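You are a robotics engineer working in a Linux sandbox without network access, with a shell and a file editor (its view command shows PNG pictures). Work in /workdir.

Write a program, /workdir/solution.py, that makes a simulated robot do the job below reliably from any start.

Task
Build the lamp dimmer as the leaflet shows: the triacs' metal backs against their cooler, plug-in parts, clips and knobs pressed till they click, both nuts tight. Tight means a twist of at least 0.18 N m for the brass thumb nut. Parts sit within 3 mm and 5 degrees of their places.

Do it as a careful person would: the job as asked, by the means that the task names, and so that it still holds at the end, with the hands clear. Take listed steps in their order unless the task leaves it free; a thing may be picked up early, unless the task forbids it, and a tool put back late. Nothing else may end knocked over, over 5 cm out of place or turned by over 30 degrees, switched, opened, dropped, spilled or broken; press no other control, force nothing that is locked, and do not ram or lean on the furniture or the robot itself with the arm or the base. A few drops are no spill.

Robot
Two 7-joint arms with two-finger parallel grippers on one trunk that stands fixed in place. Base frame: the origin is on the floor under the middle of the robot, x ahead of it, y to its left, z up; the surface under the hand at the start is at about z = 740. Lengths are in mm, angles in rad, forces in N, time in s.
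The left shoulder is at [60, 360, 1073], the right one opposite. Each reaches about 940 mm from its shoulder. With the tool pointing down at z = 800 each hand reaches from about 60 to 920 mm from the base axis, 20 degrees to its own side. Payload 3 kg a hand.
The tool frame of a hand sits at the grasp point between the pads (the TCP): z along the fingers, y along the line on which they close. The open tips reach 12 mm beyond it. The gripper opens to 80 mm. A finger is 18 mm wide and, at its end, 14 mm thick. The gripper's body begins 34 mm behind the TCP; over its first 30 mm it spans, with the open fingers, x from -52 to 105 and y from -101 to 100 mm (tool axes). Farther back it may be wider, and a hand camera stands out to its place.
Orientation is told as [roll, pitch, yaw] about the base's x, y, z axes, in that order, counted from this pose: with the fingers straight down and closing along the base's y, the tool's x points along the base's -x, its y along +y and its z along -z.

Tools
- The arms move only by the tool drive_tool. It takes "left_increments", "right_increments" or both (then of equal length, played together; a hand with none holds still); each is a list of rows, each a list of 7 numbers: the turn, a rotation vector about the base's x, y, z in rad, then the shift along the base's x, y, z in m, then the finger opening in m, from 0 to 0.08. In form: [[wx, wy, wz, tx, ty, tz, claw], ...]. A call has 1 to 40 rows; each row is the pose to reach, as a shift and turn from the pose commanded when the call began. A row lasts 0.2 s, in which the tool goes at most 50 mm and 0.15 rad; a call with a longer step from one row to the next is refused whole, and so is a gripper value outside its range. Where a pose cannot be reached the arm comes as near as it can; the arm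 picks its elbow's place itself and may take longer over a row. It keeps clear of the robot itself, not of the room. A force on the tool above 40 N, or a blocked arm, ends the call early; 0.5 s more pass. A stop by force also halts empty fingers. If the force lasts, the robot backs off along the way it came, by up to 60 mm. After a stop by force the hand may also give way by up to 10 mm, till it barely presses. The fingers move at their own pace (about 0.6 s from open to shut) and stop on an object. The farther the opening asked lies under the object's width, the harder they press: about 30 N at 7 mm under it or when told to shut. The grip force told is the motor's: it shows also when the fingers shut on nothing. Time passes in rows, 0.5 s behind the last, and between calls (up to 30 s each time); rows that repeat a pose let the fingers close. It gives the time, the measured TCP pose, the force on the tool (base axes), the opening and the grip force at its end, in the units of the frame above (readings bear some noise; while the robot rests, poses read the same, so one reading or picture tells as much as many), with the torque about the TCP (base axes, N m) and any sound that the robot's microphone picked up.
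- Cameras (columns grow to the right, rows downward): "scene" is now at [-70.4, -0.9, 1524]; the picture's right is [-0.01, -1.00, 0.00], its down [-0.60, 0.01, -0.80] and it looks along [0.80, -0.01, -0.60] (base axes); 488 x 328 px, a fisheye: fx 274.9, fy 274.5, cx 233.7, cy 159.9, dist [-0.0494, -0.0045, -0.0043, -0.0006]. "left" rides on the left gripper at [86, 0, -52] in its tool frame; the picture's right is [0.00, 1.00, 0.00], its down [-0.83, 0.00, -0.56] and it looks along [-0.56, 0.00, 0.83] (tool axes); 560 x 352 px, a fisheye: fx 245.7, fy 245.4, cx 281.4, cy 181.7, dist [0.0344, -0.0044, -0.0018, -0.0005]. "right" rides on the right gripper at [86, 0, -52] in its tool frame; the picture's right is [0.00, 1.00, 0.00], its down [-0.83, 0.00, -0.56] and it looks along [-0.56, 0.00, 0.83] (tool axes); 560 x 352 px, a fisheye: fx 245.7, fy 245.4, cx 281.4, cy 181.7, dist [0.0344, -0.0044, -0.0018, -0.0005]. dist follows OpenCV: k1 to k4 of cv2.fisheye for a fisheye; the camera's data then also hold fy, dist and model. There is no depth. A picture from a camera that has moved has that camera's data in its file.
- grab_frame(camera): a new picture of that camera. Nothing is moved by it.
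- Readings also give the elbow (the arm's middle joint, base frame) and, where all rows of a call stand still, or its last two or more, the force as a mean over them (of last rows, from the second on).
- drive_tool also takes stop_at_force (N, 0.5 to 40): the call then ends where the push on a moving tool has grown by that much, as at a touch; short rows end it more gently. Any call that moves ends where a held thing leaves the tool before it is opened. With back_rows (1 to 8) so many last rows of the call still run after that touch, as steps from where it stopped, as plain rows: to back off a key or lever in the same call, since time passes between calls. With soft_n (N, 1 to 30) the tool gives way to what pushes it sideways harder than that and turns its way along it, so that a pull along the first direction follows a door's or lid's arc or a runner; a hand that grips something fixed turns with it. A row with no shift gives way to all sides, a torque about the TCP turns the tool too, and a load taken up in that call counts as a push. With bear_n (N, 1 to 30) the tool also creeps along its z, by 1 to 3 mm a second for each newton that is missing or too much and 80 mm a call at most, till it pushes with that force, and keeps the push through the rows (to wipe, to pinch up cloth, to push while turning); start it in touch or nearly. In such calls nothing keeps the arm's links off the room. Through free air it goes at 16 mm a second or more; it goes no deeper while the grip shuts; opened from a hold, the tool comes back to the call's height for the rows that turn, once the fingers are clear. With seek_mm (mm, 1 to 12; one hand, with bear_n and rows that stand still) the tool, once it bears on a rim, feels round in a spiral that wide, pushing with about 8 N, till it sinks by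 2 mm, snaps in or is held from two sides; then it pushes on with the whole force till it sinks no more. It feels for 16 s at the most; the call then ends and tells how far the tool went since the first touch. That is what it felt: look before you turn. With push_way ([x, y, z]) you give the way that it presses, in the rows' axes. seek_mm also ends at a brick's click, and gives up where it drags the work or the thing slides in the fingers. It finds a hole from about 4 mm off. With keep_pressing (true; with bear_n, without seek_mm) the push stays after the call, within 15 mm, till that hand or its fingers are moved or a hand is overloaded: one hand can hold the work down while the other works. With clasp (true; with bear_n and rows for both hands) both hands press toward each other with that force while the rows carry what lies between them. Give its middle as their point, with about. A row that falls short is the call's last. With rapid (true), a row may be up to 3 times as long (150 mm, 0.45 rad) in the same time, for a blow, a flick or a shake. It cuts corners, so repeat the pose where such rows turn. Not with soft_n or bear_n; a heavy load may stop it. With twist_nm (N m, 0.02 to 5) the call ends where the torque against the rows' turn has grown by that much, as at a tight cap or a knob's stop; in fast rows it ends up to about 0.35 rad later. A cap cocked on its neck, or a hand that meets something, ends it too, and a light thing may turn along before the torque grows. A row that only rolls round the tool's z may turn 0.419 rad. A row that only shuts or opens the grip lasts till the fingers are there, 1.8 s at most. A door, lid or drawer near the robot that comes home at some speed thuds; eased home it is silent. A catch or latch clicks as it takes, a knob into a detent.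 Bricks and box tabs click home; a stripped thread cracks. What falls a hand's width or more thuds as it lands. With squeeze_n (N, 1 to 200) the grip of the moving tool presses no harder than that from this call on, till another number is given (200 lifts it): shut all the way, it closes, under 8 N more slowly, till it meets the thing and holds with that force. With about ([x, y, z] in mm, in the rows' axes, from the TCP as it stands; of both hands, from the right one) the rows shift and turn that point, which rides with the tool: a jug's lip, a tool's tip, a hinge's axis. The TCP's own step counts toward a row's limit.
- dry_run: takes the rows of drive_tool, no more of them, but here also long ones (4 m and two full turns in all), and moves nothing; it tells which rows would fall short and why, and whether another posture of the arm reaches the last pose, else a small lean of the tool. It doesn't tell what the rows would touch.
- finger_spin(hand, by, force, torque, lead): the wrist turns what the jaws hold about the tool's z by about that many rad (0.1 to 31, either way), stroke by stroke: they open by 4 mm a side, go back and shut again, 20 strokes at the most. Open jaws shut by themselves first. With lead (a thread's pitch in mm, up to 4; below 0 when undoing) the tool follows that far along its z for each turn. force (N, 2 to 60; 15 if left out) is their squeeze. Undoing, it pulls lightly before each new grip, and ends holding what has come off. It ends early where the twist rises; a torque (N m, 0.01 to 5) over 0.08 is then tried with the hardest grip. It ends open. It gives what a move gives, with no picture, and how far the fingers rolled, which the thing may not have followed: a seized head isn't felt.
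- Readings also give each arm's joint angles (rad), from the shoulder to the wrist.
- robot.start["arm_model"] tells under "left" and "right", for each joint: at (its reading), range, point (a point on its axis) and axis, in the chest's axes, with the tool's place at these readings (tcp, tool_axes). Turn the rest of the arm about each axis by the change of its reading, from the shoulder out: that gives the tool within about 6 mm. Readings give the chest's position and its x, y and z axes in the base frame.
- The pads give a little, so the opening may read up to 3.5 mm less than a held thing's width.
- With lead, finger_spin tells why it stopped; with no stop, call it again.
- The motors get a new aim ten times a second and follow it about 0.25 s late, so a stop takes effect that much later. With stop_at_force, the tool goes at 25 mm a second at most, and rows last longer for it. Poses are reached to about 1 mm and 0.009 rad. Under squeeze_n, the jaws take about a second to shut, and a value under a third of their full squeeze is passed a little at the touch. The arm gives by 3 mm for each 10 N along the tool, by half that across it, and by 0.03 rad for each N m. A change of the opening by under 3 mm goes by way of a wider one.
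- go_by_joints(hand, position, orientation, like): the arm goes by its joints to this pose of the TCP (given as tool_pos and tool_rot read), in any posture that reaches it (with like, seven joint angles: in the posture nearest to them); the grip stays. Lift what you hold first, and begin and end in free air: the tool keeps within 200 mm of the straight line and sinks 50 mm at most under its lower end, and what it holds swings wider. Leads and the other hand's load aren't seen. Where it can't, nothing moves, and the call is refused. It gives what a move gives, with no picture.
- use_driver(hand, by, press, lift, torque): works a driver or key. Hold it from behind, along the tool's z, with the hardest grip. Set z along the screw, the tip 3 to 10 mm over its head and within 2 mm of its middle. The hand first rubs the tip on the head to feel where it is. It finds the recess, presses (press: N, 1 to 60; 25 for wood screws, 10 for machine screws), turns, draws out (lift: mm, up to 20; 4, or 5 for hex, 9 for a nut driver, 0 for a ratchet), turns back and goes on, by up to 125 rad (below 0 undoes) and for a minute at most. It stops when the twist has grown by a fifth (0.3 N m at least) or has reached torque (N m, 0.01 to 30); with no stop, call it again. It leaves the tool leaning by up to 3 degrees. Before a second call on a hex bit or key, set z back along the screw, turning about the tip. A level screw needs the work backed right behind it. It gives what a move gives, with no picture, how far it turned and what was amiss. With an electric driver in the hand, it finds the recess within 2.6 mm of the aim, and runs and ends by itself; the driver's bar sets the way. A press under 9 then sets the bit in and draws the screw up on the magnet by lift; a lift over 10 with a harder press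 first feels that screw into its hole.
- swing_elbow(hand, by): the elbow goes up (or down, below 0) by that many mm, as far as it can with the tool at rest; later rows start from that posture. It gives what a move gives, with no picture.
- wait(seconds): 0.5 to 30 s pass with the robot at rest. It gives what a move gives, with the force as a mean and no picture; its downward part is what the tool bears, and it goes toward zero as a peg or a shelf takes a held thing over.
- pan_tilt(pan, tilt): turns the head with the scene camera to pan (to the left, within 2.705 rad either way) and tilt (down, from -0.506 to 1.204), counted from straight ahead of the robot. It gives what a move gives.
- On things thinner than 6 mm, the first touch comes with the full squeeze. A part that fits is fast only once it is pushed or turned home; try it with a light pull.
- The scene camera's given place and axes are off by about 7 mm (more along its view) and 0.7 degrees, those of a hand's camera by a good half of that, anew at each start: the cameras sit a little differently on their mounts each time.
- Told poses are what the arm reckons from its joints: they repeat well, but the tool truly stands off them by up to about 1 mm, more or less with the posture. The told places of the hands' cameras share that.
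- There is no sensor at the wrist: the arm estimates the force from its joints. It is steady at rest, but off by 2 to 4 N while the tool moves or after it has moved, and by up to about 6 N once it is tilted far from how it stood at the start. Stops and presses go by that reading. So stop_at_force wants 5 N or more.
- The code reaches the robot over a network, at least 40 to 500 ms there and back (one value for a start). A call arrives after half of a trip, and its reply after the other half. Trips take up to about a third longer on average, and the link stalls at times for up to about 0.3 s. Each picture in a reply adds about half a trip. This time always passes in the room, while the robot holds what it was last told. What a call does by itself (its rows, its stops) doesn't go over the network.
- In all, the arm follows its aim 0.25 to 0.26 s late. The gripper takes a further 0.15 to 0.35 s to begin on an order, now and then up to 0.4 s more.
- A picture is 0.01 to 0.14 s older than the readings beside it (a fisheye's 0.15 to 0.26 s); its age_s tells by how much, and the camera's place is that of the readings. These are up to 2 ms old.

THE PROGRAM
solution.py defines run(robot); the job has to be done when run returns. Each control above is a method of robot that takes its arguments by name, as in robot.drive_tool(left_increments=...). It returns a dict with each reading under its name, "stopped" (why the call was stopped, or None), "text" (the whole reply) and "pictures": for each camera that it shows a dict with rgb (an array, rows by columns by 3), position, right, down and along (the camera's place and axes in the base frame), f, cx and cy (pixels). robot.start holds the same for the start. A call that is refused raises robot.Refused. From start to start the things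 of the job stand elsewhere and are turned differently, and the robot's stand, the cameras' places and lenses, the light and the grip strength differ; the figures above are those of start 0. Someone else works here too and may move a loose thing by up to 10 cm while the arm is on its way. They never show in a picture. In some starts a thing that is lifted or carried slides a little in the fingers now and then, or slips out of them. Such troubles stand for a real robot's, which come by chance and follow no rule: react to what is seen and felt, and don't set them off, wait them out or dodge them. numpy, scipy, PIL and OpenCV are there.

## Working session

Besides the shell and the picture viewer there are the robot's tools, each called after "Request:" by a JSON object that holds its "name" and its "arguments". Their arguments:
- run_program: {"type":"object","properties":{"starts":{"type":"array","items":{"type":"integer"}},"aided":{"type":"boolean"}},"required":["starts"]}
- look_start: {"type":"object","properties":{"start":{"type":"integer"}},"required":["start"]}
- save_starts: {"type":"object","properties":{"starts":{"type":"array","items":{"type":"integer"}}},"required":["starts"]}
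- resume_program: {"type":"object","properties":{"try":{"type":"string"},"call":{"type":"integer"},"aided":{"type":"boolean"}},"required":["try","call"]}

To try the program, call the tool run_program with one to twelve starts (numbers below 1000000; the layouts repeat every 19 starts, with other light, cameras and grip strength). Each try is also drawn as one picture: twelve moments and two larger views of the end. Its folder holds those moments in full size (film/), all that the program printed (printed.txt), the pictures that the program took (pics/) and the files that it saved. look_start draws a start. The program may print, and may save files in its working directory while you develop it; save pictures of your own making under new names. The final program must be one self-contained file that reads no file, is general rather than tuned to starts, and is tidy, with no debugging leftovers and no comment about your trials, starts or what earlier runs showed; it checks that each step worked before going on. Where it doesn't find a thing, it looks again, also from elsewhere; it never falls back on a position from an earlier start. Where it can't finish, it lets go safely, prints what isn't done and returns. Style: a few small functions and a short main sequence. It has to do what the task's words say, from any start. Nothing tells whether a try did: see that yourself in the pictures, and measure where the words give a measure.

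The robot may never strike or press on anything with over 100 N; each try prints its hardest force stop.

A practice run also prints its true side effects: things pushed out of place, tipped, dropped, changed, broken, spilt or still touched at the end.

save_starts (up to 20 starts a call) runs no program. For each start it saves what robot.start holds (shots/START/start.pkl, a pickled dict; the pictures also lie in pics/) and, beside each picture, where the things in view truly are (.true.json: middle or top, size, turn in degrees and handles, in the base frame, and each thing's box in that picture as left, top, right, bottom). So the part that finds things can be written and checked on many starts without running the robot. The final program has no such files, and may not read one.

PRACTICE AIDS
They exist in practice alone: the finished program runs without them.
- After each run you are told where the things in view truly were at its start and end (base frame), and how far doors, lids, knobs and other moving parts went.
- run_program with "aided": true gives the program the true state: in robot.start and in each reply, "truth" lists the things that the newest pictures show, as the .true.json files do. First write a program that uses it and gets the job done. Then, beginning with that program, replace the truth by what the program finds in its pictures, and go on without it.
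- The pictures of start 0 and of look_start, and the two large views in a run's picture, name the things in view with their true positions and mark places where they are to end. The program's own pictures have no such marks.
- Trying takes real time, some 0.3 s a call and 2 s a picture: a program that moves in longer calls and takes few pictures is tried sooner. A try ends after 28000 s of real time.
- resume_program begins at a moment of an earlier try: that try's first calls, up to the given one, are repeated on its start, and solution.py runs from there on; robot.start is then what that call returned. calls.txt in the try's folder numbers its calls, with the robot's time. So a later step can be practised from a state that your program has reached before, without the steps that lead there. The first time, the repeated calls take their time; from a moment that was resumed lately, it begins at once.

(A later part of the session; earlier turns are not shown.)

```bash
cd /workdir; cat src/a_geom.py src/b_shapes.py
```

```text
"""Builds the lamp dimmer of the leaflet with two arms.

Every part is known as a few coloured convex solids. Parts are found by their colours and measured by
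their edges in the pictures of the hand cameras. Grips are chosen for clearance and reach, and a part
that lies on its side is passed from hand to hand. Lengths are in mm, poses are 4 x 4 matrices.
"""
import copy
import functools
import itertools
import warnings

import cv2
import numpy as np
from scipy.spatial import ConvexHull, cKDTree
from scipy.spatial.transform import Rotation

RANDOM = np.random.default_rng(0)
ATTEMPTS = 20


class Trouble(Exception):
    """A step did not work out."""


# ---------------------------------------------------------------- poses

def pose(place=(0, 0, 0), axes=np.eye(3)):
    T = np.eye(4)
    T[:3, :3], T[:3, 3] = axes, place
    return T


def shift(x=0, y=0, z=0):
    return pose((x, y, z))


def turn(axis, degrees):
    return pose(axes=Rotation.from_euler(axis, degrees, degrees=True).as_matrix())


def nudge(step):
    """The poses for steps of three shifts and a rotation vector."""
    step = np.asarray(step, float)
    T = np.zeros(step.shape[:-1] + (4, 4))
    T[..., :3, :3] = Rotation.from_rotvec(step[..., 3:]).as_matrix()
    T[..., :3, 3], T[..., 3, 3] = step[..., :3], 1
    return T


def inv(T):
    return np.linalg.inv(T)


def apply(T, points):
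    return points @ np.swapaxes(T[..., :3, :3], -1, -2) + T[..., None, :3, 3]


def norm(v):
    return np.sqrt(np.einsum('...i,...i->...', v, v))


def unit(v):
    return v / np.maximum(norm(v), 1e-9)[..., None]


def apart(A, B):
    """The distance in mm and the angle in degrees between two poses."""
    cosine = (np.einsum('...ij,...ij->...', A[..., :3, :3], B[..., :3, :3]) - 1) / 2
    return norm(A[..., :3, 3] - B[..., :3, 3]), np.degrees(np.arccos(np.clip(cosine, -1, 1)))


def upright(T):
    """The nearest pose whose z axis points straight up or down."""
    axis = np.cross(T[:3, 2], [0, 0, np.sign(T[2, 2])])
    return pose(T[:3, 3], Rotation.from_rotvec(unit(axis) * np.arcsin(min(norm(axis), 1))).as_matrix() @ T[:3, :3])


def lattice(xs, ys, z=0.):
    """A table of points at one height."""
    return np.stack([*np.meshgrid(xs, ys, indexing='ij'), np.full((len(xs), len(ys)), z)], -1)


def directions(count):
    """Unit vectors spread evenly over the sphere."""
    z, around = 1 - (2 * np.arange(count) + 1) / count, np.arange(count) * 2.39996
    return np.c_[np.sqrt(1 - z * z) * np.cos(around), np.sqrt(1 - z * z) * np.sin(around), z]


def frame(z):
    """A turn that takes the z axis to a direction."""
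    x = unit(np.cross([.1, .9, .3] if abs(z[1]) < .7 * norm(z) else [.9, .1, .3], z))
    return pose(axes=np.c_[x, np.cross(unit(z), x), unit(z)])


# ---------------------------------------------------------------- solids

SIGHTS = directions(150)


class Solid:
    """The convex hull of some corners, in one colour. Faint solids are not used for measuring."""

    def __init__(self, corners, colour, faint=False):
        self.corners, self.colour, self.faint = np.array(corners, float), colour, faint
        hull = ConvexHull(self.corners)
        self.planes = np.unique(hull.equations.round(5) + 0., axis=0)
        self.middle = (self.corners.min(0) + self.corners.max(0)) / 2
        self.radius = norm(self.corners - self.middle).max()
        self.triangles, self.normals = self.corners[hull.simplices], hull.equations[:, :3]
        self.edges = [(*self.corners[np.delete(hull.simplices[i], k)], self.normals[i], self.normals[j])
                      for i, others in enumerate(hull.neighbors) for k, j in enumerate(others)
                      if j > i and self.normals[i] @ self.normals[j] < .9999]

    def distance(self, points):
        """About how far points lie outside; below zero inside."""
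        return (self.planes[:, :3] @ points.T + self.planes[:, 3:]).max(0)

    def moved(self, T):
        return Solid(apply(T, self.corners), self.colour, self.faint)

    def entry(self, origin, rays):
        """How far the rays run till they enter; infinite where they miss or start close by."""
        slope = self.planes[:, :3] @ rays.T + 1e-12
        run = -(self.planes[:, :3] @ np.atleast_2d(origin).T + self.planes[:, 3:]) / slope
        enter, leave = np.where(slope < 0, run, -np.inf).max(0), np.where(slope > 0, run, np.inf).min(0)
        return np.where((enter < leave) & (enter > 20), enter, np.inf)


def box(x, y, width, depth, low, high, colour, faint=False):
    return Solid(list(itertools.product((x - width / 2, x + width / 2), (y - depth / 2, y + depth / 2), (low, high))),
                 colour, faint)


def drum(x, y, diameter, low, high, colour, faint=False):
    around = np.linspace(0, 2 * np.pi, 20 if diameter > 10 and not faint else 12, endpoint=False)
    return Solid([(x + diameter / 2 * np.cos(a), y + diameter / 2 * np.sin(a), z) for a in around for z in (low, high)],
                 colour, faint)


class Shape:
    """Solids in one frame, with sample points on their edges and faces."""

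    def __init__(self, solids, spacing=1.5):
        self.solids, self.spacing = solids, spacing
        self.corners = np.vstack([s.corners for s in solids])
        self.middle = (self.corners.min(0) + self.corners.max(0)) / 2
        self.radius = norm(self.corners - self.middle).max()
        self.edges = self.dotted([s for s in solids if not s.faint], spacing)
        self.wire = self.dotted(solids, max(spacing, 3))[:, 0]

    @staticmethod
    def dotted(solids, spacing):
        """Points along the edges, each with its edge's direction and the normals of the two faces."""
        a, b, left, right = np.array([edge for s in solids for edge in s.edges]).reshape(-1, 4, 3).swapaxes(0, 1)
        count = np.ceil(norm(b - a) / spacing).astype(int)
        edge = np.repeat(np.arange(len(count)), count)
        share = (np.arange(len(edge)) - (np.cumsum(count) - count)[edge] + .5) / count[edge]
        return np.stack([a[edge] + (b - a)[edge] * share[:, None], unit(b - a)[edge], left[edge], right[edge]], 1)

    def unhidden(self, points, slack):
        """Which points can be seen along each line of sight."""
        depth = self.cast((points + 300 * SIGHTS[:, None]).reshape(-1, 3), np.repeat(-SIGHTS, len(points), 0))[0]
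        return depth.reshape(len(SIGHTS), -1) > 300 - slack

    def skin(self):
        """Points on the faces, their colours, and the area that each shows to each line of sight."""
        solids = [s for s in self.solids if s.colour != 'glass']
        areas = [norm(np.cross(*(s.triangles[:, 1:] - s.triangles[:, :1]).swapaxes(0, 1))) / 2 for s in solids]
        shares, rows = np.array([area.sum() ** .5 for area in areas]), []
        for solid, area, count in zip(solids, areas, np.ceil(300 * shares / shares.sum()).astype(int)):
            face = np.searchsorted(np.cumsum(area), (np.arange(count) + .5) / count * area.sum())
            a, b = np.sqrt((np.arange(count) * .7549 + .5) % 1), (np.arange(count) * .5698 + .5) % 1
            point = np.einsum('kn,nkc->nc', [1 - a, a * (1 - b), a * b], solid.triangles[face])
            rows.append(np.c_[point, solid.normals[face] * area.sum() / count, np.full(count, COLOUR[solid.colour])])
        point, normal, colour = np.split(np.vstack(rows), [3, 6], 1)
        shown = np.clip(SIGHTS @ normal.T, 0, None) * self.unhidden(point, .01)
        used = shown.any(0)
        return point[used], colour[used, 0].astype(np.int32), shown[:, used].astype(np.float32)

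    def rims(self):
        """Points on the edges, their directions, and the length that each shows to each line of sight."""
        solids = [s for s in self.solids if s.colour != 'glass']
        point, tangent, left, right = self.dotted(solids, self.spacing).swapaxes(0, 1)
        faces_a, faces_b, sharp = SIGHTS @ left.T > 0, SIGHTS @ right.T > 0, (left * right).sum(1) < .8
        shown = np.where(faces_a != faces_b, 1, .6 * faces_a * sharp) * np.sqrt(1.0001 - (SIGHTS @ tangent.T) ** 2)
        used = np.flatnonzero(shown.any(0))
        stride = len(used) // 300 + 1
        used = used[::stride]
        shown = shown[:, used] * self.unhidden(point[used], .3) * self.spacing * stride
        return point[used], tangent[used], shown.astype(np.float32)

    def cast(self, origin, rays):
        """The distance and the colour of what each ray meets first; glass lets rays pass."""
        depth, colour = np.full(len(rays), np.inf), np.full(len(rays), COLOUR['unknown'])
        for solid in self.solids:
            offset = solid.middle - origin
            along = (offset * rays).sum(-1) if offset.ndim > 1 else rays @ offset
            near = np.flatnonzero((offset * offset).sum(-1) - along * along < solid.radius ** 2)
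            if len(near) and solid.colour != 'glass':
                run = solid.entry(origin[near] if origin.ndim > 1 else origin, rays[near])
                first = run < depth[near]
                depth[near[first]], colour[near[first]] = run[first], COLOUR[solid.colour]
        return depth, colour


class Thing:
    """A shape at a pose."""

    def __init__(self, shape, T):
        self.shape, self.T = shape, T

    @property
    def middle(self):
        return self.T[:3, :3] @ self.shape.middle + self.T[:3, 3]


def cast(things, origin, rays):
    """The distance and the colour of what each ray meets first among the things."""
    depth, colour = np.full(len(rays), np.inf), np.full(len(rays), COLOUR['unknown'])
    for thing in things:
        offset = thing.middle - origin
        along = (offset * rays).sum(-1) if offset.ndim > 1 else rays @ offset
        near = np.flatnonzero((offset * offset).sum(-1) - along * along < thing.shape.radius ** 2)
        if len(near):
            start = ((origin[near] if origin.ndim > 1 else origin) - thing.T[:3, 3]) @ thing.T[:3, :3]
            run, met = thing.shape.cast(start, rays[near] @ thing.T[:3, :3])
            first = run < depth[near]
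            depth[near[first]], colour[near[first]] = run[first], met[first]
    return depth, colour


def gaps(shape, poses, things, limit=8.):
    """How far the shape stays from the things at each of its poses, up to a limit; below zero it cuts in."""
    gap = np.full(len(poses), float(limit))
    corners = apply(poses, shape.corners)
    low, high = corners.min((0, 1)) - limit, corners.max((0, 1)) + limit
    things = [t for t in things if norm(t.middle - np.clip(t.middle, low, high)) < t.shape.radius]
    wire = np.vstack([apply(t.T, t.shape.wire) for t in things] + [np.zeros((0, 3))]).astype(np.float32)
    back = inv(poses)
    for solid in shape.solids if len(wire) else []:
        span = apply(poses, solid.corners)
        lows, highs = span.min(1) - limit, span.max(1) + limit
        near = wire[((wire > lows.min(0)) & (wire < highs.max(0))).all(1)]
        if len(near):
            rows = np.flatnonzero(((highs > near.min(0)) & (lows < near.max(0))).all(1))
            rows = rows[cKDTree((lows + highs)[rows]).indices] if len(rows) > 16 else rows
            for chunk in np.split(rows, range(16, len(rows), 16)) if len(rows) else []:
                points = near[((near > lows[chunk].min(0)) & (near < highs[chunk].max(0))).all(1)]
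                planes = (solid.planes @ back[chunk]).astype(np.float32)
                outside = (planes[..., :3] @ points.T + planes[..., 3:]).max(1)
                gap[chunk] = np.minimum(gap[chunk], outside.min(1, initial=limit))
    owner = np.repeat(np.arange(len(poses)), len(shape.corners))
    for thing in things:
        points = apply(inv(thing.T), corners.reshape(-1, 3))
        near = np.flatnonzero(((points > thing.shape.corners.min(0) - limit)
                               & (points < thing.shape.corners.max(0) + limit)).all(1))
        for solid in thing.shape.solids if len(near) else []:
            np.minimum.at(gap, owner[near], solid.distance(points[near]))
    return gap


# ---------------------------------------------------------------- what things look like
# Each material's red, green and blue where the mat is 1, 1, 1, and how far it strays from them in
# brightness, in red against blue and in green (a triangular root of the covariance of the logarithms).

TINTS = dict(
    unknown=(.6, .6, .6, .8, 0, .3, 0, 0, .2),
    glass=(.6, .6, .6, .8, 0, .3, 0, 0, .2),
    pin=(.6, .6, .6, .8, 0, .3, 0, 0, .2),
    metal=(.62, .61, .60, .31, .016, .063, -.030, -.021, .041),
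    mat=(.95, .95, .95, .17, .000, .021, .000, .000, .013),
    table=(.48, .65, .84, .18, -.002, .038, -.000, -.003, .014),
    pink=(.80, .53, .57, .43, -.018, .029, .004, -.009, .018),
    grey=(.50, .51, .54, .46, -.005, .029, -.002, .003, .015),
    dark=(.12, .13, .13, .45, -.119, .259, -.010, .032, .045),
    slate=(.28, .26, .27, .36, -.006, .066, .005, -.020, .026),
    black=(.18, .19, .19, .40, -.000, .048, -.003, .003, .021),
    blue=(.34, .41, .54, .39, .005, .050, -.001, .002, .016),
    green=(.28, .52, .37, .26, .017, .041, -.027, -.032, .033),
    white=(1.17, 1.14, 1.12, .26, -.015, .024, -.006, .003, .013),
    line=(1.05, .94, .57, .17, -.052, .105, -.018, .036, .015),
    yellow=(.89, .76, .33, .41, -.096, .140, -.038, .055, .017),
    red=(.85, .33, .30, .38, -.045, .100, .011, -.033, .018),
    brass=(1.02, .84, .45, .42, -.001, .094, -.006, .010, .019),
    coil=(.79, .62, .24, .32, -.075, .107, -.017, .033, .031),
    pad=(.23, .22, .23, .19, -.003, .034, .000, .000, .017),
    hand=(.76, .77, .80, .21, -.002, .027, -.000, -.000, .013))
COLOUR = {name: k for k, name in enumerate(TINTS)}
TINT, SPREAD = np.split(np.array(list(TINTS.values()), np.float32), [3], 1)
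BOTH = (-1, 1)

# The kit's frame lies on the mat under the base: x along the base, y to its back, z up.
KIT = Shape(
    [box(0, 0, 759, 298.6, -8, -.1, 'dark', faint=True), box(0, 0, 759, 298.6, -.1, 0, 'mat'),
     box(0, 0, 210.8, 141, 0, 11.8, 'grey')]
    + [solid for s in BOTH for solid in (box(0, 144.6 * s, 752, 3, -1, .02, 'line', faint=True),
                                         box(374.5 * s, 0, 3, 292, -1, .02, 'line', faint=True))]
    + [solid for s in BOTH for solid in (drum(85 * s, 0, 8.6, 12, 76.6, 'metal'),
                                         drum(85 * s, 0, 6, 76.6, 87.7, 'metal'),
                                         box(0, 61 * s, 100, 2, 12, 16, 'grey', faint=True))]
    + [solid for s in BOTH for t in BOTH for solid in (box(109.5 * s, 64.7 * t, 6, 25.6, 0, 7, 'grey'),
                                                       box(99.7 * s, 74.5 * t, 25.6, 6, 0, 7, 'grey'))]
    + [drum(x, y, 7.7, 12, 20, 'grey') for x, y in ((-70, -48), (70, -48), (-70, 48), (70, 48), (0, -27), (0, 8))], 3)
HOLDERS = [Shape([solid], 3) for solid in (
    [box(x, -115, 26, 15.2, 0, 13.5, 'pink') for x in (160, 205)]
    + [box(x, -51.5, 14, 22, 0, 10, 'pink') for x in (263, 347)]
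    + [box(x, -112, 16, 33.4, 0, 10.5, 'pink') for x in (-160, -210)]
    + [box(x, -115, 38, 15.4, 0, 10.5, 'pink') for x in (-270, -330)]
    + [box(-300, -58, 30.8, 15.8, 0, 10.5, 'pink')]
    + [box(x, -55, 15.4, 7.3, 0, 15.5, 'grey') for x in (160, 205)]
    + [drum(x, -115, 5, 0, 9, 'grey', faint=True) for x in (265, 325)]
    + [drum(x, -52, 4.5, 0, 6.5, 'grey', faint=True) for x in (-160, -220)]
    + [box(x, 70, 8, 100, 0, 10, 'grey') for x in (192, 328)])]
TABLE = Shape([box(0, 180, 1200, 760, -60, -8, 'table', faint=True)], 500)
WALL = Shape([box(810, 0, 400, 3000, -200, 1200, 'unknown', faint=True)], 500)
LEAFLET = Shape([Solid([(x, y, z) for x in (-210, 210) for y, z in ((0, 0), (101.6, 279), (200, 0))], 'unknown')], 8)

# The parts' frames lie as the kit's does once they are built in; z is 0 where they rest.
BOARD = Shape(
    [box(0, 0, 189.8, 119.8, -1.6, 0, 'green'), box(0, -43, 24.2, 10.3, 0, 9.1, 'white')]
    + [solid for s in BOTH for solid in (
        box(21 * s, -11, 31.8, 10.3, 0, 9.1, 'white'), box(58 * s, -4, 12.3, 27.2, 0, 9.1, 'white'),
        box(22 * s, 26, 21.2, 9.2, 0, 14, 'white'), box(76 * s, 46, 21.6, 13.6, 0, 14.5, 'green'),
        drum(40 * s, -43, 17.8, 0, 17.5, 'metal'), drum(40 * s, -43, 6, 17.5, 73, 'metal'),
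        drum(84.8 * s, 0, 13.8, 0, .1, 'brass'), drum(42 * s, 43.6, 8.5, 0, .1, 'brass'))], 3)
# Points over the face of the thin plate keep the fingers from being planned through it.
BOARD.wire = np.vstack([BOARD.wire, [(x, y, -.8) for x in range(-88, 89, 8) for y in range(-56, 57, 8)]])
TRIAC = Shape([box(0, 0, 15.6, 4.6, 0, 20.9, 'slate'), box(0, 2.3, 13.3, .2, .3, 20.6, 'metal')]
              + [box(x, 0, 1.2, .8, -12, 0, 'pin') for x in (-5.4, 0, 5.4)])
COOLER = Shape(
    [box(0, -10.5, 91.5, 2.7, 14.6, 35, 'black')]
    + [box(x * s, 1.5, 1.5, 21, 14.6, 31, 'black') for x in (3, 9, 34) for s in BOTH]
    + [solid for s in BOTH for solid in (box(41.9 * s, 1.5, 7.7, 21, 0, 31, 'black'),
                                         drum(42 * s, 2, 3.6, -7.5, 0, 'pin'))], 2)
CLIP = Shape([box(0, 0, 13.5, 5.3, 15.3, 25, 'blue'), box(0, 0, 14, 11.7, 13.8, 15.3, 'blue')]
             + [Solid([(x, y * s, z) for x in (-7, 7) for y, z in ((4.4, 14.3), (5.9, 14.3), (5.5, 0), (7, 0))], 'blue')
                for s in BOTH])
CHOKE = Shape([box(0, 0, 14.9, 27.7, 0, 3.2, 'black')]
              + [drum(0, 0, d, -x, x, colour).moved(shift(z=16.1) @ turn('y', 90))
                 for d, x, colour in ((24, 5, 'coil'), (10.7, 5.1, 'unknown'))]
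              + [box(0, 9 * s, 1.6, 1.6, -7.8, 0, 'pin') for s in BOTH])
CAPACITOR = Shape([box(0, 0, 25.8, 9.7, 0, 18.6, 'yellow')]
                  + [box(11.25 * s, 0, 1.6, 1.6, -7.8, 0, 'pin') for s in BOTH])
FUSE = Shape([box(0, 0, 23.4, 9.6, 0, 17.6, 'red')] + [box(7.5 * s, 0, 1.6, 1.6, -7.8, 0, 'pin') for s in BOTH])
COVER = Shape([box(0, 0, 205, 135, 0, 67.8, 'glass'), box(0, 5, 67, 11.7, 83, 92.7, 'black')]
              + [solid for s in BOTH for solid in (box(30 * s, 5, 7, 11.7, 68, 83, 'black'),
                                                   box(40 * s, -22, 30, 8.2, 67.7, 67.9, 'white'))], 3)
COVER_WALLS = Shape([box(0, 0, 205, 135, 0, 66, 'unknown')], 500)  # what spoils a view through the cover
NUT = Shape([drum(0, 0, 25.6, 5.5, 15, 'brass'), drum(0, 0, 14, 0, 5.5, 'brass'), drum(0, 0, 6.7, -.1, 15.1, 'dark')])
KNOB = Shape([drum(0, 0, 22.4, 0, 16.5, 'black'), drum(0, 0, 17.2, 16.5, 16.9, 'white')])

# The hand in its tool frame; a finger's frame lies on the face of its pad.
TIP = [(x * s, z) for s in BOTH for x, z in ((8.8, -5.2), (8.8, 9.1), (5.7, 12.1))]
FINGER = [Solid([(x, y, z) for x, z in TIP for y in (0, 9.2)], 'pad'),
          Solid([(x, y, z) for x, z in TIP for y in (9.2, 14)], 'hand', faint=True),
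          Solid([(9.5 * s, y, z) for s in BOTH for y, z in ((6, -5.2), (15, -5.2), (16, -22), (26, -22))],
                'hand', faint=True),
          box(0, 18, 21, 17, -34, -22, 'hand', faint=True)]
PALM = [Solid([(x * s, 101 * t, z) for s in BOTH for t in BOTH for x, z in ((18, -34), (21, -60), (31, -112))],
              'hand', faint=True),
        box(-38, 0, 28, 32, -83, -43, 'hand', faint=True), box(87.5, 0, 35, 28, -85, -48, 'hand', faint=True),
        box(50, 0, 60, 28, -105, -78, 'hand', faint=True), box(0, 0, 150, 150, -168, -112, 'hand', faint=True),
        box(0, 0, 100, 100, -290, -168, 'hand', faint=True)]
LINK = Shape([Solid(directions(20) * 78, 'hand', faint=True)], 40)


@functools.lru_cache(maxsize=None)
def hand(width):
    """The whole hand at an opening."""
    return Shape([solid.moved(turn('z', side) @ shift(y=width / 2)) for side in (0, 180) for solid in FINGER] + PALM, 1)
```

```bash
cd /workdir; cat src/e_arm.py src/f_cell.py
```

```text
# ---------------------------------------------------------------- arms

DOWN = pose(axes=np.diag([-1., 1., -1.]))


class Arm:
    """One arm: its kinematics, its moves and its camera."""

    def __init__(self, robot, side):
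        self.robot, self.side, self.sign = robot, side, 1 if side == 'left' else -1
        model = robot.start['arm_model'][side]
        chest = pose(robot.start['chest position'], np.array(robot.start['chest axes']).T)
        self.zero, self.limits = np.array(model['at']), np.array(model['range'])
        self.pivots, self.axes = apply(chest, np.array(model['point'])), unit(np.array(model['axis']) @ chest[:3, :3].T)
        self.rest = chest @ pose(model['tcp'], np.array(model['tool_axes']).T)
        self.cross = np.cross(np.eye(3), self.axes[:, None])
        self.held, self.grip, self.pinch, self.heard_pop = None, np.eye(4), np.zeros(3), False
        self.read(robot.start)
        self.aim, self.opening = self.T, self.width
        self.mount = self.told_mount = inv(self.T) @ camera_pose(robot.start['pictures'][side])
        self.white = np.ones(3)

    def read(self, reply):
        def value(name):
            return np.array(reply[f'{self.side}_{name}'], float)
        self.reply, self.q, self.width = reply, value('joint angles'), float(value('width'))
        self.T = pose(value('tool_pos'), Rotation.from_euler('xyz', value('tool_rot')).as_matrix()) @ DOWN
        self.force, self.squeeze = value('ft_force'), float(value('grip_force'))
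        self.heard_pop |= 'pop' in reply.get('heard', '')
        if self.held:
            self.held.T = self.T @ self.grip
        return reply

    def frames(self, q):
        """For rows of joint angles: the tool's poses, the joints' places and their axes."""
        angle = (q - self.zero)[..., None, None]
        steps = np.zeros(q.shape + (4, 4))
        steps[..., :3, :3] = np.eye(3) + np.sin(angle) * self.cross + (1 - np.cos(angle)) * (self.cross @ self.cross)
        steps[..., :3, 3], steps[..., 3, 3] = self.pivots - (steps[..., :3, :3] @ self.pivots[..., None])[..., 0], 1
        for k in range(1, 7):
            steps[:, k] = steps[:, k - 1] @ steps[:, k]
        turns = steps[..., :3, :3]
        pivots = (turns @ self.pivots[..., None])[..., 0] + steps[..., :3, 3]
        return steps[:, 6] @ self.rest, pivots, (turns @ self.axes[..., None])[..., 0]

    def solve(self, poses, near=None):
        """Joint angles for each pose, with the elbow up, and a cost that is infinite out of reach."""
        seeds = np.array([[0, .3, 0, 1.8, 0, 1.2, roll] for roll in (-2.7, -.8, 1.1)])
        q = np.tile(seeds, (len(poses), 1)) if near is None else np.array(np.broadcast_to(near, (len(poses), 7)))
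        goal = np.repeat(poses, len(q) // len(poses), 0)
        low, high = self.limits[:, 0] + .2, self.limits[:, 1] - .2
        low[3] = .7
        liked, stiff = np.array([0, 0, 0, 2, 0, 1.1, -.8]), np.array([.05, .02, 1, .02, .05, .05, .01])
        for damping in np.geomspace(.02, 2e-5, 22):
            tool, pivots, axes = self.frames(q)
            twist = np.cross(tool[:, :3, :3], goal[:, :3, :3], axis=1).sum(2) / 2
            miss = np.c_[(goal - tool)[:, :3, 3] / 300, unit(twist) * np.radians(apart(tool, goal)[1])[:, None]]
            slopes = np.concatenate([np.cross(axes, tool[:, None, :3, 3] - pivots) / 300, axes], 2)
            over = q - np.clip(q, low + .15, high - .15)
            weight = damping * (stiff + .2 + 20 * (over != 0))
            pull = damping * (stiff * (liked - q) - 20 * over)
            step = np.linalg.solve(slopes @ slopes.swapaxes(1, 2) + weight[:, None] * np.eye(7),
                                   slopes @ miss[..., None] + pull[..., None])[..., 0]
            q = np.clip(q + step * np.minimum(1, .5 / (np.abs(step).max(1, keepdims=True) + 1e-9)), low, high)
        mm, degrees = apart(self.frames(q)[0], goal)
        cramped = np.abs(q - np.clip(q, low + .25, high - .25)).sum(1)
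        cost = np.abs(q[:, 2]) + .1 * np.abs(q - self.q).sum(1) + 3 * cramped
        cost = np.where((mm < 1.5) & (degrees < .5), cost, np.inf).reshape(len(poses), -1)
        row, best = np.arange(len(poses)), cost.argmin(1)
        return q.reshape(len(poses), -1, 7)[row, best], cost[row, best]

    def links(self, q):
        """Poses of balls that cover the arm from the elbow to the wrist."""
        pivots = self.frames(q)[1]
        places = pivots[:, 3, None] + (pivots[:, 5] - pivots[:, 3])[:, None] * np.linspace(0, 1, 6)[:, None]
        return nudge(np.concatenate([places, 0 * places], 2).reshape(-1, 6))

    def body(self):
        """The hand and the arm as things."""
        return [Thing(hand(round(self.width * 2) / 2), self.T)] + [Thing(LINK, T) for T in self.links(self.q[None])]

    def room(self, q, things, limit=25., tools=None, load=True):
        """How far the hand, its load and the arm stay from the things at rows of joint angles."""
        tools = self.frames(q)[0] if tools is None else tools
        gap = np.minimum(gaps(hand(round(self.width)), tools, things, limit),
                         gaps(LINK, self.links(q), things, limit).reshape(len(q), -1).min(1))
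        if self.held and load:
            gap = np.minimum(gap, gaps(self.held.shape, tools @ self.grip, things, limit))
        return gap

    def swing(self, q, T=None, splits=3):
        """Goes to a posture by the joints; where that is refused, in shorter stretches and at last by rows."""
        way = np.linspace(self.q, q, 9)
        tools = self.frames(way)[0]
        T = tools[-1] if T is None else T
        with warnings.catch_warnings():
            warnings.simplefilter('ignore')
            angles = Rotation.from_matrix((T @ DOWN)[:3, :3]).as_euler('xyz')
        try:
            self.read(self.robot.go_by_joints(hand=self.side, position=T[:3, 3].tolist(),
                                              orientation=angles.tolist(), like=q.tolist()))
            self.aim = T
        except self.robot.Refused:
            if splits and np.abs(q - self.q).max() > .9:
                self.swing(way[4], None, splits - 1)
                return self.swing(q, T, splits - 1)
            self.move(*tools[1:-1], T, pace=30, rest=1)
        if self.reply['stopped'] or apart(self.T, T)[0] > 10:
            self.aim = self.T
            raise Trouble(f'the {self.side} arm did not get there: {self.reply["stopped"] or "it fell short"}')

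    def move(self, *poses, opening=None, pace=35., rest=0, **options):
        """Drives the tool along straight lines through the poses; returns the reply."""
        self.opening = self.opening if opening is None else float(np.clip(opening, 0, 80))
        start, path = self.aim, [self.aim]
        for T in poses:
            last = path[-1]
            way, spin = (T - last)[:3, 3], Rotation.from_matrix(T[:3, :3] @ last[:3, :3].T).as_rotvec()
            count = int(max(norm(way) / pace, norm(spin) / .12)) + 1
            path += [pose(last[:3, 3] + way * k, Rotation.from_rotvec(spin * k).as_matrix() @ last[:3, :3])
                     for k in np.arange(1, count + 1) / count]
        rows = [[*Rotation.from_matrix(T[:3, :3] @ start[:3, :3].T).as_rotvec().tolist(),
                 *((T[:3, 3] - start[:3, 3]) / 1000).tolist(), self.opening / 1000]
                for T in (path[1:] or path) + path[-1:] * rest]
        if len(rows) > 40:
            raise Trouble('the way is too long for one move')
        reply = self.read(self.robot.drive_tool(**{f'{self.side}_increments': rows}, **options))
        gave_way = reply['stopped'] or 'bear_n' in options or 'soft_n' in options or apart(self.T, path[-1])[0] > 8
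        self.aim = self.T if gave_way else path[-1]
        return reply

    def steer(self, T, **options):
        """Goes straight to a pose and takes up what the arm falls short of it."""
        for _ in range(3):
            self.move(T @ inv(self.T) @ self.aim, pace=15, rest=1, **options)
            mm, degrees = apart(self.T, T)
            if self.reply['stopped'] or mm < .2 and degrees < .3:
                break

    def look(self, hands):
        picture = self.robot.grab_frame(camera=self.side)['pictures'][self.side]
        view = View(picture, self.T @ self.mount, hands, self.white)
        view.arm, view.tool = self, self.T
        return view


def camera_pose(picture):
    u, _, v = np.linalg.svd(np.array([picture['right'], picture['down'], picture['along']]).T)
    return pose(picture['position'], u @ v)


# ---------------------------------------------------------------- the work place

class Cell:
    """The two arms and all that is known to stand on the bench."""

    def __init__(self, robot):
        self.robot, self.arms = robot, [Arm(robot, 'left'), Arm(robot, 'right')]
        self.kit, self.ground = np.eye(4), None
        self.fixed, self.leaflet, self.built, self.loose = [], [], [], []
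        self.failed_grips, self.blocked_pushes = [], []

    def set_kit(self, T):
        self.kit, self.fixed = T, [Thing(shape, T) for shape in (KIT, TABLE, WALL, *HOLDERS)]

    def things(self, *left_out):
        return [t for t in self.fixed + self.leaflet + self.built + self.loose if t not in left_out]

    def open_seats(self, kind):
        board = self.built[0].T if self.built else self.kit @ shift(z=21.6)
        return [board @ seat for seat in kind.seats
                if not any(part.kind is kind and apart(part.T, board @ seat)[0] < 10 for part in self.built)]

    def other(self, arm):
        return self.arms[1 - self.arms.index(arm)]

    def obstacles(self, arm):
        return self.things(arm.held) + self.other(arm).body()

    def look(self, arm):
        return arm.look(arm.body()[:1] + self.other(arm).body())

    def home(self, arm):
        return shift(430, 350 * arm.sign, 1030) @ DOWN

    def is_parked(self, arm):
        return norm((arm.T - self.home(arm))[:2, 3]) < 10 and arm.T[2, 3] > 1020

    def park(self, arm):
        if not self.is_parked(arm):
            self.travel(arm, self.home(arm))

    def travel(self, arm, T, q=None):
        """Takes the hand through free air to a pose, by a way that is clear; a parked arm makes way for it."""
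        if q is None:
            q, cost = (a[0] for a in arm.solve(T[None]))
            if np.isinf(cost):
                raise Trouble(f'a pose is out of reach of the {arm.side} arm')
        other = self.other(arm)
        parked_low = self.is_parked(other) and other.T[2, 3] < 1200
        if parked_low and arm.room(np.linspace(arm.q, q, 9), other.body(), 50).min() < 50:
            self.travel(other, shift(z=370) @ self.home(other))
        things = self.obstacles(arm)
        first, last = arm.room(np.array([arm.q, q]), things, 18)
        for route in self.routes(arm, T, q) if last > -1 else []:
            stops = [arm.q, *route, q]
            path = np.vstack([np.linspace(a, b, int(np.abs(b - a) @ [40, 40, 25, 30, 12, 12, 6]) + 2)
                              for a, b in zip(stops, stops[1:])])
            places = arm.frames(path)[0][:, :3, 3]
            needed = np.minimum(first + np.clip(norm(places - places[0]) - 15, 0, None) / 12,
                                last + np.clip(norm(places - places[-1]) - 15, 0, None) / 12)
            if (arm.room(path, things, 18) >= np.minimum(needed, 18) - 1.5).all():
                for stop in route:
                    arm.swing(stop)
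                return arm.swing(q, T)
        raise Trouble(f'no clear way for the {arm.side} arm')

    def routes(self, arm, T, q):
        """Lists of stops on the way, from the straight way to wide detours."""
        yield []
        home = arm.solve(self.home(arm)[None])[0][0]
        for lift, back, away in ((70, 0, 0), (0, 0, 70), (140, 40, 0), (60, 120, 0), (80, 0, 120), (220, 100, 0)):
            raised = [shift(*unit(arm.pivots[0, :2] - P[:2, 3]) * back, lift) @ P @ shift(z=-away) for P in (arm.T, T)]
            first, last = arm.solve(np.array(raised), np.array([arm.q, q]))[0]
            yield from ([first], [last], [first, last], [first, home, last])

    def viewpoint(self, arm, target, near, seen=(), along=(0, 0, 0), avoid=()):
        """A pose from which the camera sees the target points well, unlike the views seen, and along a line."""
        centre = target.mean(0)
        tools = VIEW_TURNS.copy()
        sight = (tools @ arm.mount)[:, :3, :3] @ VIEW_SPOTS[:, :, None]
        distance = VIEW_RANGES * near
        tools[:, :3, 3] = centre - sight[..., 0] * distance[:, None] - tools[:, :3, :3] @ arm.mount[:3, 3]
        cost = 2.5 * np.log(VIEW_RANGES) + apart(tools, arm.T)[1] / 150 + 2 * (1 - VIEW_SPOTS[:, 2])
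        cost += 1 + tools[:, 2, 2]
        cost -= 4 * np.abs(sight[..., 0] @ along)
        for view in seen:
            cost += 4 * np.clip((sight[..., 0] @ unit(centre - view.eye)) ** 2 - .35, 0, 1)
        eyes = np.repeat((tools @ arm.mount)[:, :3, 3], len(target), 0)
        rays = np.tile(target, (len(tools), 1)) - eyes
        walls = [Thing(COVER_WALLS, part.T) for part in self.loose if part.shape is COVER]
        hidden = cast(self.obstacles(arm) + walls, eyes, unit(rays))[0] < norm(rays) - 2
        cost += 5 * hidden.reshape(len(tools), -1).mean(1)
        things, best = self.obstacles(arm) + list(avoid), (np.inf,)
        for chunk in np.array_split(np.argsort(cost), len(cost) // 60):
            if cost[chunk[0]] + 1.5 >= best[0]:
                break
            chunk = chunk[gaps(hand(round(arm.width)), tools[chunk], things, 20) >= 20]
            if len(chunk):
                q, strain = arm.solve(tools[chunk])
                strain += (45 - arm.room(q, self.other(arm).body(), 45)) / 12
                total = np.where(arm.room(q, things, 20) >= 18, cost[chunk] + strain, np.inf)
                if total.min() < best[0]:
                    best = total.min(), tools[chunk[total.argmin()]], q[total.argmin()]
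        if np.isinf(best[0]):
            raise Trouble('no place to look from')
        return best[1:]


VIEW_TURNS, VIEW_SPOTS, VIEW_RANGES = (np.array(column) for column in zip(*[
    (turn('z', yaw) @ turn('y', pitch) @ DOWN, unit(np.array([across, down, 1])), far)
    for yaw in range(0, 360, 30) for pitch in (-35, -15, 5, 25) for across in (-.5, 0, .5) for down in (-.35, .05)
    for far in (1, 1.25, 1.55, 1.9, 2.3, 2.8)]))


# ---------------------------------------------------------------- first look round

def ground_map(views, T, xs, ys, value):
    """The mean over the views of a value of the colours, on a grid in the plane z = 0 of a frame."""
    points = apply(T, lattice(xs, ys))
    total, count = 0, 1e-3
    for view in views:
        pixels = view.project(points)
        total, count = total + value(view.colours(pixels)) * view.shows(pixels), count + view.shows(pixels)
    return total / count


def blueness(rgb):
    return np.clip(np.log((np.abs(rgb[..., 2]) + 8) / (np.abs(rgb[..., 0]) + 8)), -.3, .7)


def find_pale(views, T, xs, ys, yaws, outside):
    """The pose, in a plane, at which pale turns into the table's blue along an outline.

    outside(points) tells how far points lie outside of the outline."""
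    blue = cv2.GaussianBlur(ground_map(views, T, xs, ys, blueness).astype(np.float32), None, 1.5)
    grid = np.stack(np.meshgrid(np.arange(-420., 421, 4), np.arange(-420., 421, 4), indexing='ij'), -1)
    best = []
    for yaw in yaws:
        far = outside(grid @ turn('z', yaw)[:2, :2])
        rim = np.sign(far) * (np.abs(far) < 26)
        answer = cv2.filter2D(blue - blue.mean(), -1, rim.astype(np.float32), borderType=cv2.BORDER_CONSTANT)
        i, j = np.unravel_index(answer.argmax(), answer.shape)
        best.append((answer.max(), xs[i], ys[j], yaw))
    _, x, y, yaw = max(best)
    return T @ shift(x, y) @ turn('z', yaw)


def find_kit(views):
    return find_pale(views, shift(z=748), np.arange(150., 1200, 4), np.arange(-750., 750, 4), range(-114, -65, 3),
                     lambda p: (np.abs(p) - [380, 150]).max(-1))


def find_leaflet(views, kit):
    return find_pale(views, kit @ shift(z=-8), np.arange(-500., 500, 4), np.arange(156., 480, 4), range(-30, 31, 2),
                     lambda p: np.maximum(np.abs(p[..., 0]) - 210, -p[..., 1]) + 99 * (p[..., 1] > 50))


def balance(cell, arm, views):
    """Scales the camera's colours so that the mat is white."""
    points = apply(cell.kit, np.array([(x, y, 0.) for x in range(-360, 361, 15) for y in range(-135, 136, 15)
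                                       if abs(x) > 130 or abs(y) > 95]))
    seen = np.vstack([view.colours(view.project(points)[None])[0][view.shows(view.project(points))] for view in views])
    light = np.argsort(seen.sum(1))[int(.5 * len(seen)):int(.9 * len(seen))]
    white = np.median(seen[light], 0)
    arm.white = arm.white * white
    for view in views:
        view.rgb /= white.astype(np.float32)


def centre_on_pads(arm, views):
    """Shifts the camera's mount till the pads fall on what is dark in all its pictures."""
    steps = np.array(list(itertools.product(np.arange(-15, 15.1, 1.5), repeat=3)))
    score = 0
    for view in views:
        pads = Thing(view.hands[0].shape, np.eye(4))
        camera, view.T = view.T, arm.mount
        point, _, normal, contrast = outline(view, pads, [], 80)
        view.T = camera
        pixels = view.pixels(apply(inv(arm.mount), point) - steps[:, None])
        light = View.colours(view, (pixels + 2 * normal)).mean(-1) - View.colours(view, (pixels - 2 * normal)).mean(-1)
        score = score + np.clip(light, -.3, .3) @ np.sign(contrast.mean(1))
    arm.mount = arm.mount @ shift(*steps[score.argmax()])


def calibrate(cell, views):
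    """Finds the kit's pose and how the cameras sit, from the edges of the kit and of the fingers."""
    def placed(step):
        return cell.kit @ nudge(step[:6]), [arm.mount @ nudge(s) for arm, s in zip(cell.arms, step[6:].reshape(2, 6))]

    def sights(step):
        (kit, mounts), rows = placed(step), []
        for view in views:
            camera, kit_things = view.tool @ mounts[cell.arms.index(view.arm)], [Thing(KIT, kit), Thing(TABLE, kit)]
            rows += [(view, camera, kit_things[0], kit_things[1:] + view.hands),
                     (view, camera, view.hands[0], kit_things)]
        return rows

    for spread, reaches in (([10, 10, 1, 1e-6, 1e-6, .03] + ([1.5] * 3 + [.01] * 3) * 2, (12, 9, 6, 4)),
                            ([3, 3, 1, 1e-6, 1e-6, .01] + ([2] * 3 + [.01] * 3) * 2, (3, 3, 2, 2))):
        step, evidence = adjust(sights, spread, reaches)
        kit, (cell.arms[0].mount, cell.arms[1].mount) = placed(step)
        cell.set_kit(kit)
    for view in views:
        view.T = view.tool @ view.arm.mount
    return evidence.mean()


def sweep(cell, arm, shifted=0):
    """Pictures from above of the arm's half of the bench, with the fingers at several openings."""
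    cell.park(cell.other(arm))
    views = []
    for x, y, yaw, opening in ((360, -210, 0, 80), (380, -50, 0, 80), (200, -40, 0, 55), (170, -210, 0, 55),
                               (0, -150, 0, 30), (110, -20, 75, 80)):
        eye = apply(cell.kit, np.array([[-arm.sign * (x + shifted), y + shifted, 225.]]))[0]
        tools = np.array([turn('z', -arm.sign * yaw) @ turn('y', pitch) @ DOWN for pitch in (8, 0, -8, -16, -24)])
        tools[:, :3, 3] = eye - tools[:, :3, :3] @ arm.mount[:3, 3]
        q, cost = arm.solve(tools)
        good = np.flatnonzero(np.isfinite(cost) & (arm.room(q, cell.obstacles(arm)) > 15))
        if len(good):
            if abs(opening - arm.opening) > 1:
                arm.move(opening=opening)
            cell.travel(arm, tools[good[0]], q[good[0]])
            views.append(cell.look(arm))
    return views


def get_bearings(cell):
    """Finds the kit and calibrates the cameras; returns pictures of the whole bench."""
    views = [View(picture, camera_pose(picture), [], np.ones(3)) for picture in cell.robot.start['pictures'].values()]
    for shifted in 0, 25, -25:
        cell.set_kit(find_kit(views))
        cell.leaflet, views = [Thing(LEAFLET, cell.kit @ shift(x, 180, -8)) for x in (-400, 0, 400)], []
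        for arm in cell.arms:
            arm.mount = arm.told_mount
            own = sweep(cell, arm, shifted)
            balance(cell, arm, own)
            centre_on_pads(arm, own)
            views += own
        if calibrate(cell, views) > .3:
            cell.leaflet, cell.ground = [Thing(LEAFLET, find_leaflet(views, cell.kit))], Ground(cell.kit)
            return views
    raise Trouble('the kit is not to be seen')
```

```bash
cd /workdir; cat dev/lg.sh dev/drops.py; for s in 36 38 40; do echo == $s; ls runs/021_start$s; wc -l runs/021_start$s/log.txt; done; grep -n -i "starting again\|forced\|DROP" runs/021_start38/printed.txt | head -60
```

```text
#!/bin/bash
# lg.sh RUN FROM TO : log lines between call numbers
awk -v a=$2 -v b=$3 '{n=substr($1,2)+0} n>=a && n<=b' runs/$1/log.txt | sed -E 's/ +/ /g' | cut -c1-${4:-150}

def _drops():
    g = globals(); old = g['bring']; dice = np.random.default_rng(); done = set()
    def bring(cell, arm, seat):
        part = arm.held; key = len(cell.built)
        if key not in done and not part.kind.large and part.shape is not COOLER:
            done.add(key)
            if dice.random() < .45:
                cell.travel(arm, shift(z=part.kind.entry + 35) @ seat @ inv(arm.grip))
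                try: cell.travel(arm, shift(*dice.uniform(-35, 35, 2), dice.uniform(10, 40)) @ arm.aim)
                except Trouble: pass
                say('FORCED DROP', part.kind.name, apply(inv(cell.kit), part.middle[None])[0].round())
                arm.held = None; arm.move(opening=arm.width + 15, rest=3); cell.loose.remove(part)
                raise Trouble('forced drop')
        return old(cell, arm, seat)
    g['bring'] = bring
_drops()
== 36
calls.txt
cases.bin
film
film.png
log.txt
ov
pics
printed.txt
record.bin
solution.py
state_00.pkl
state_01.pkl
state_02.pkl
208 runs/021_start36/log.txt
== 38
calls.txt
cases.bin
film
film.png
log.txt
ov
pics
printed.txt
record.bin
solution.py
state_00.pkl
state_01.pkl
state_02.pkl
state_03.pkl
state_04.pkl
state_05.pkl
state_06.pkl
state_07.pkl
state_08.pkl
state_09.pkl
397 runs/021_start38/log.txt
== 40
calls.txt
cases.bin
film
film.png
log.txt
ov
pics
printed.txt
record.bin
solution.py
state_00.pkl
state_01.pkl
state_02.pkl
state_03.pkl
state_04.pkl
state_05.pkl
state_06.pkl
state_07.pkl
state_08.pkl
state_09.pkl
505 runs/021_start40/log.txt
1:Starting again with the triac: forced drop
2:Starting again with the choke: the choke had no room to be taken
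3:Starting again with the choke: forced drop
4:Starting again with the choke: the right arm did not get there: stopped (right hand): the held thing left the tool; the commanded pose is now the measured one
5:Starting again with the choke: the choke had no room to be taken
6:Starting again with the choke: the choke had no room to be taken
7:Starting again with the choke: the choke had no room to be taken
8:Starting again with the choke: the choke had no room to be taken
9:Starting again with the choke: the choke had no room to be taken
10:Starting again with the choke: forced drop
11:Starting again with the choke: the choke had no room to be taken
12:Starting again with the fuse: forced drop
13:Starting again with the capacitor: forced drop
14:Starting again with the capacitor: the capacitor had no room to be taken
15:Starting again with the capacitor: the capacitor had no room to be taken
16:Starting again with the capacitor: the capacitor had no room to be taken
17:Starting again with the capacitor: the capacitor had no room to be taken
18:Starting again with the capacitor: the capacitor had no room to be taken
19:Starting again with the capacitor: the capacitor had no room to be taken
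20:Starting again with the capacitor: the capacitor had no room to be taken
21:Starting again with the capacitor: the capacitor had no room to be taken
22:Starting again with the capacitor: the capacitor had no room to be taken
23:Starting again with the capacitor: the capacitor had no room to be taken
24:Starting again with the capacitor: the capacitor had no room to be taken
25:Starting again with the capacitor: the capacitor had no room to be taken
26:Starting again with the capacitor: the capacitor had no room to be taken
27:Starting again with the capacitor: the capacitor had no room to be taken
28:Starting again with the capacitor: the capacitor had no room to be taken
29:Starting again with the capacitor: the capacitor had no room to be taken
30:Starting again with the capacitor: the capacitor had no room to be taken
31:Starting again with the capacitor: the capacitor had no room to be taken
32:Starting again with the capacitor: the capacitor had no room to be taken
```

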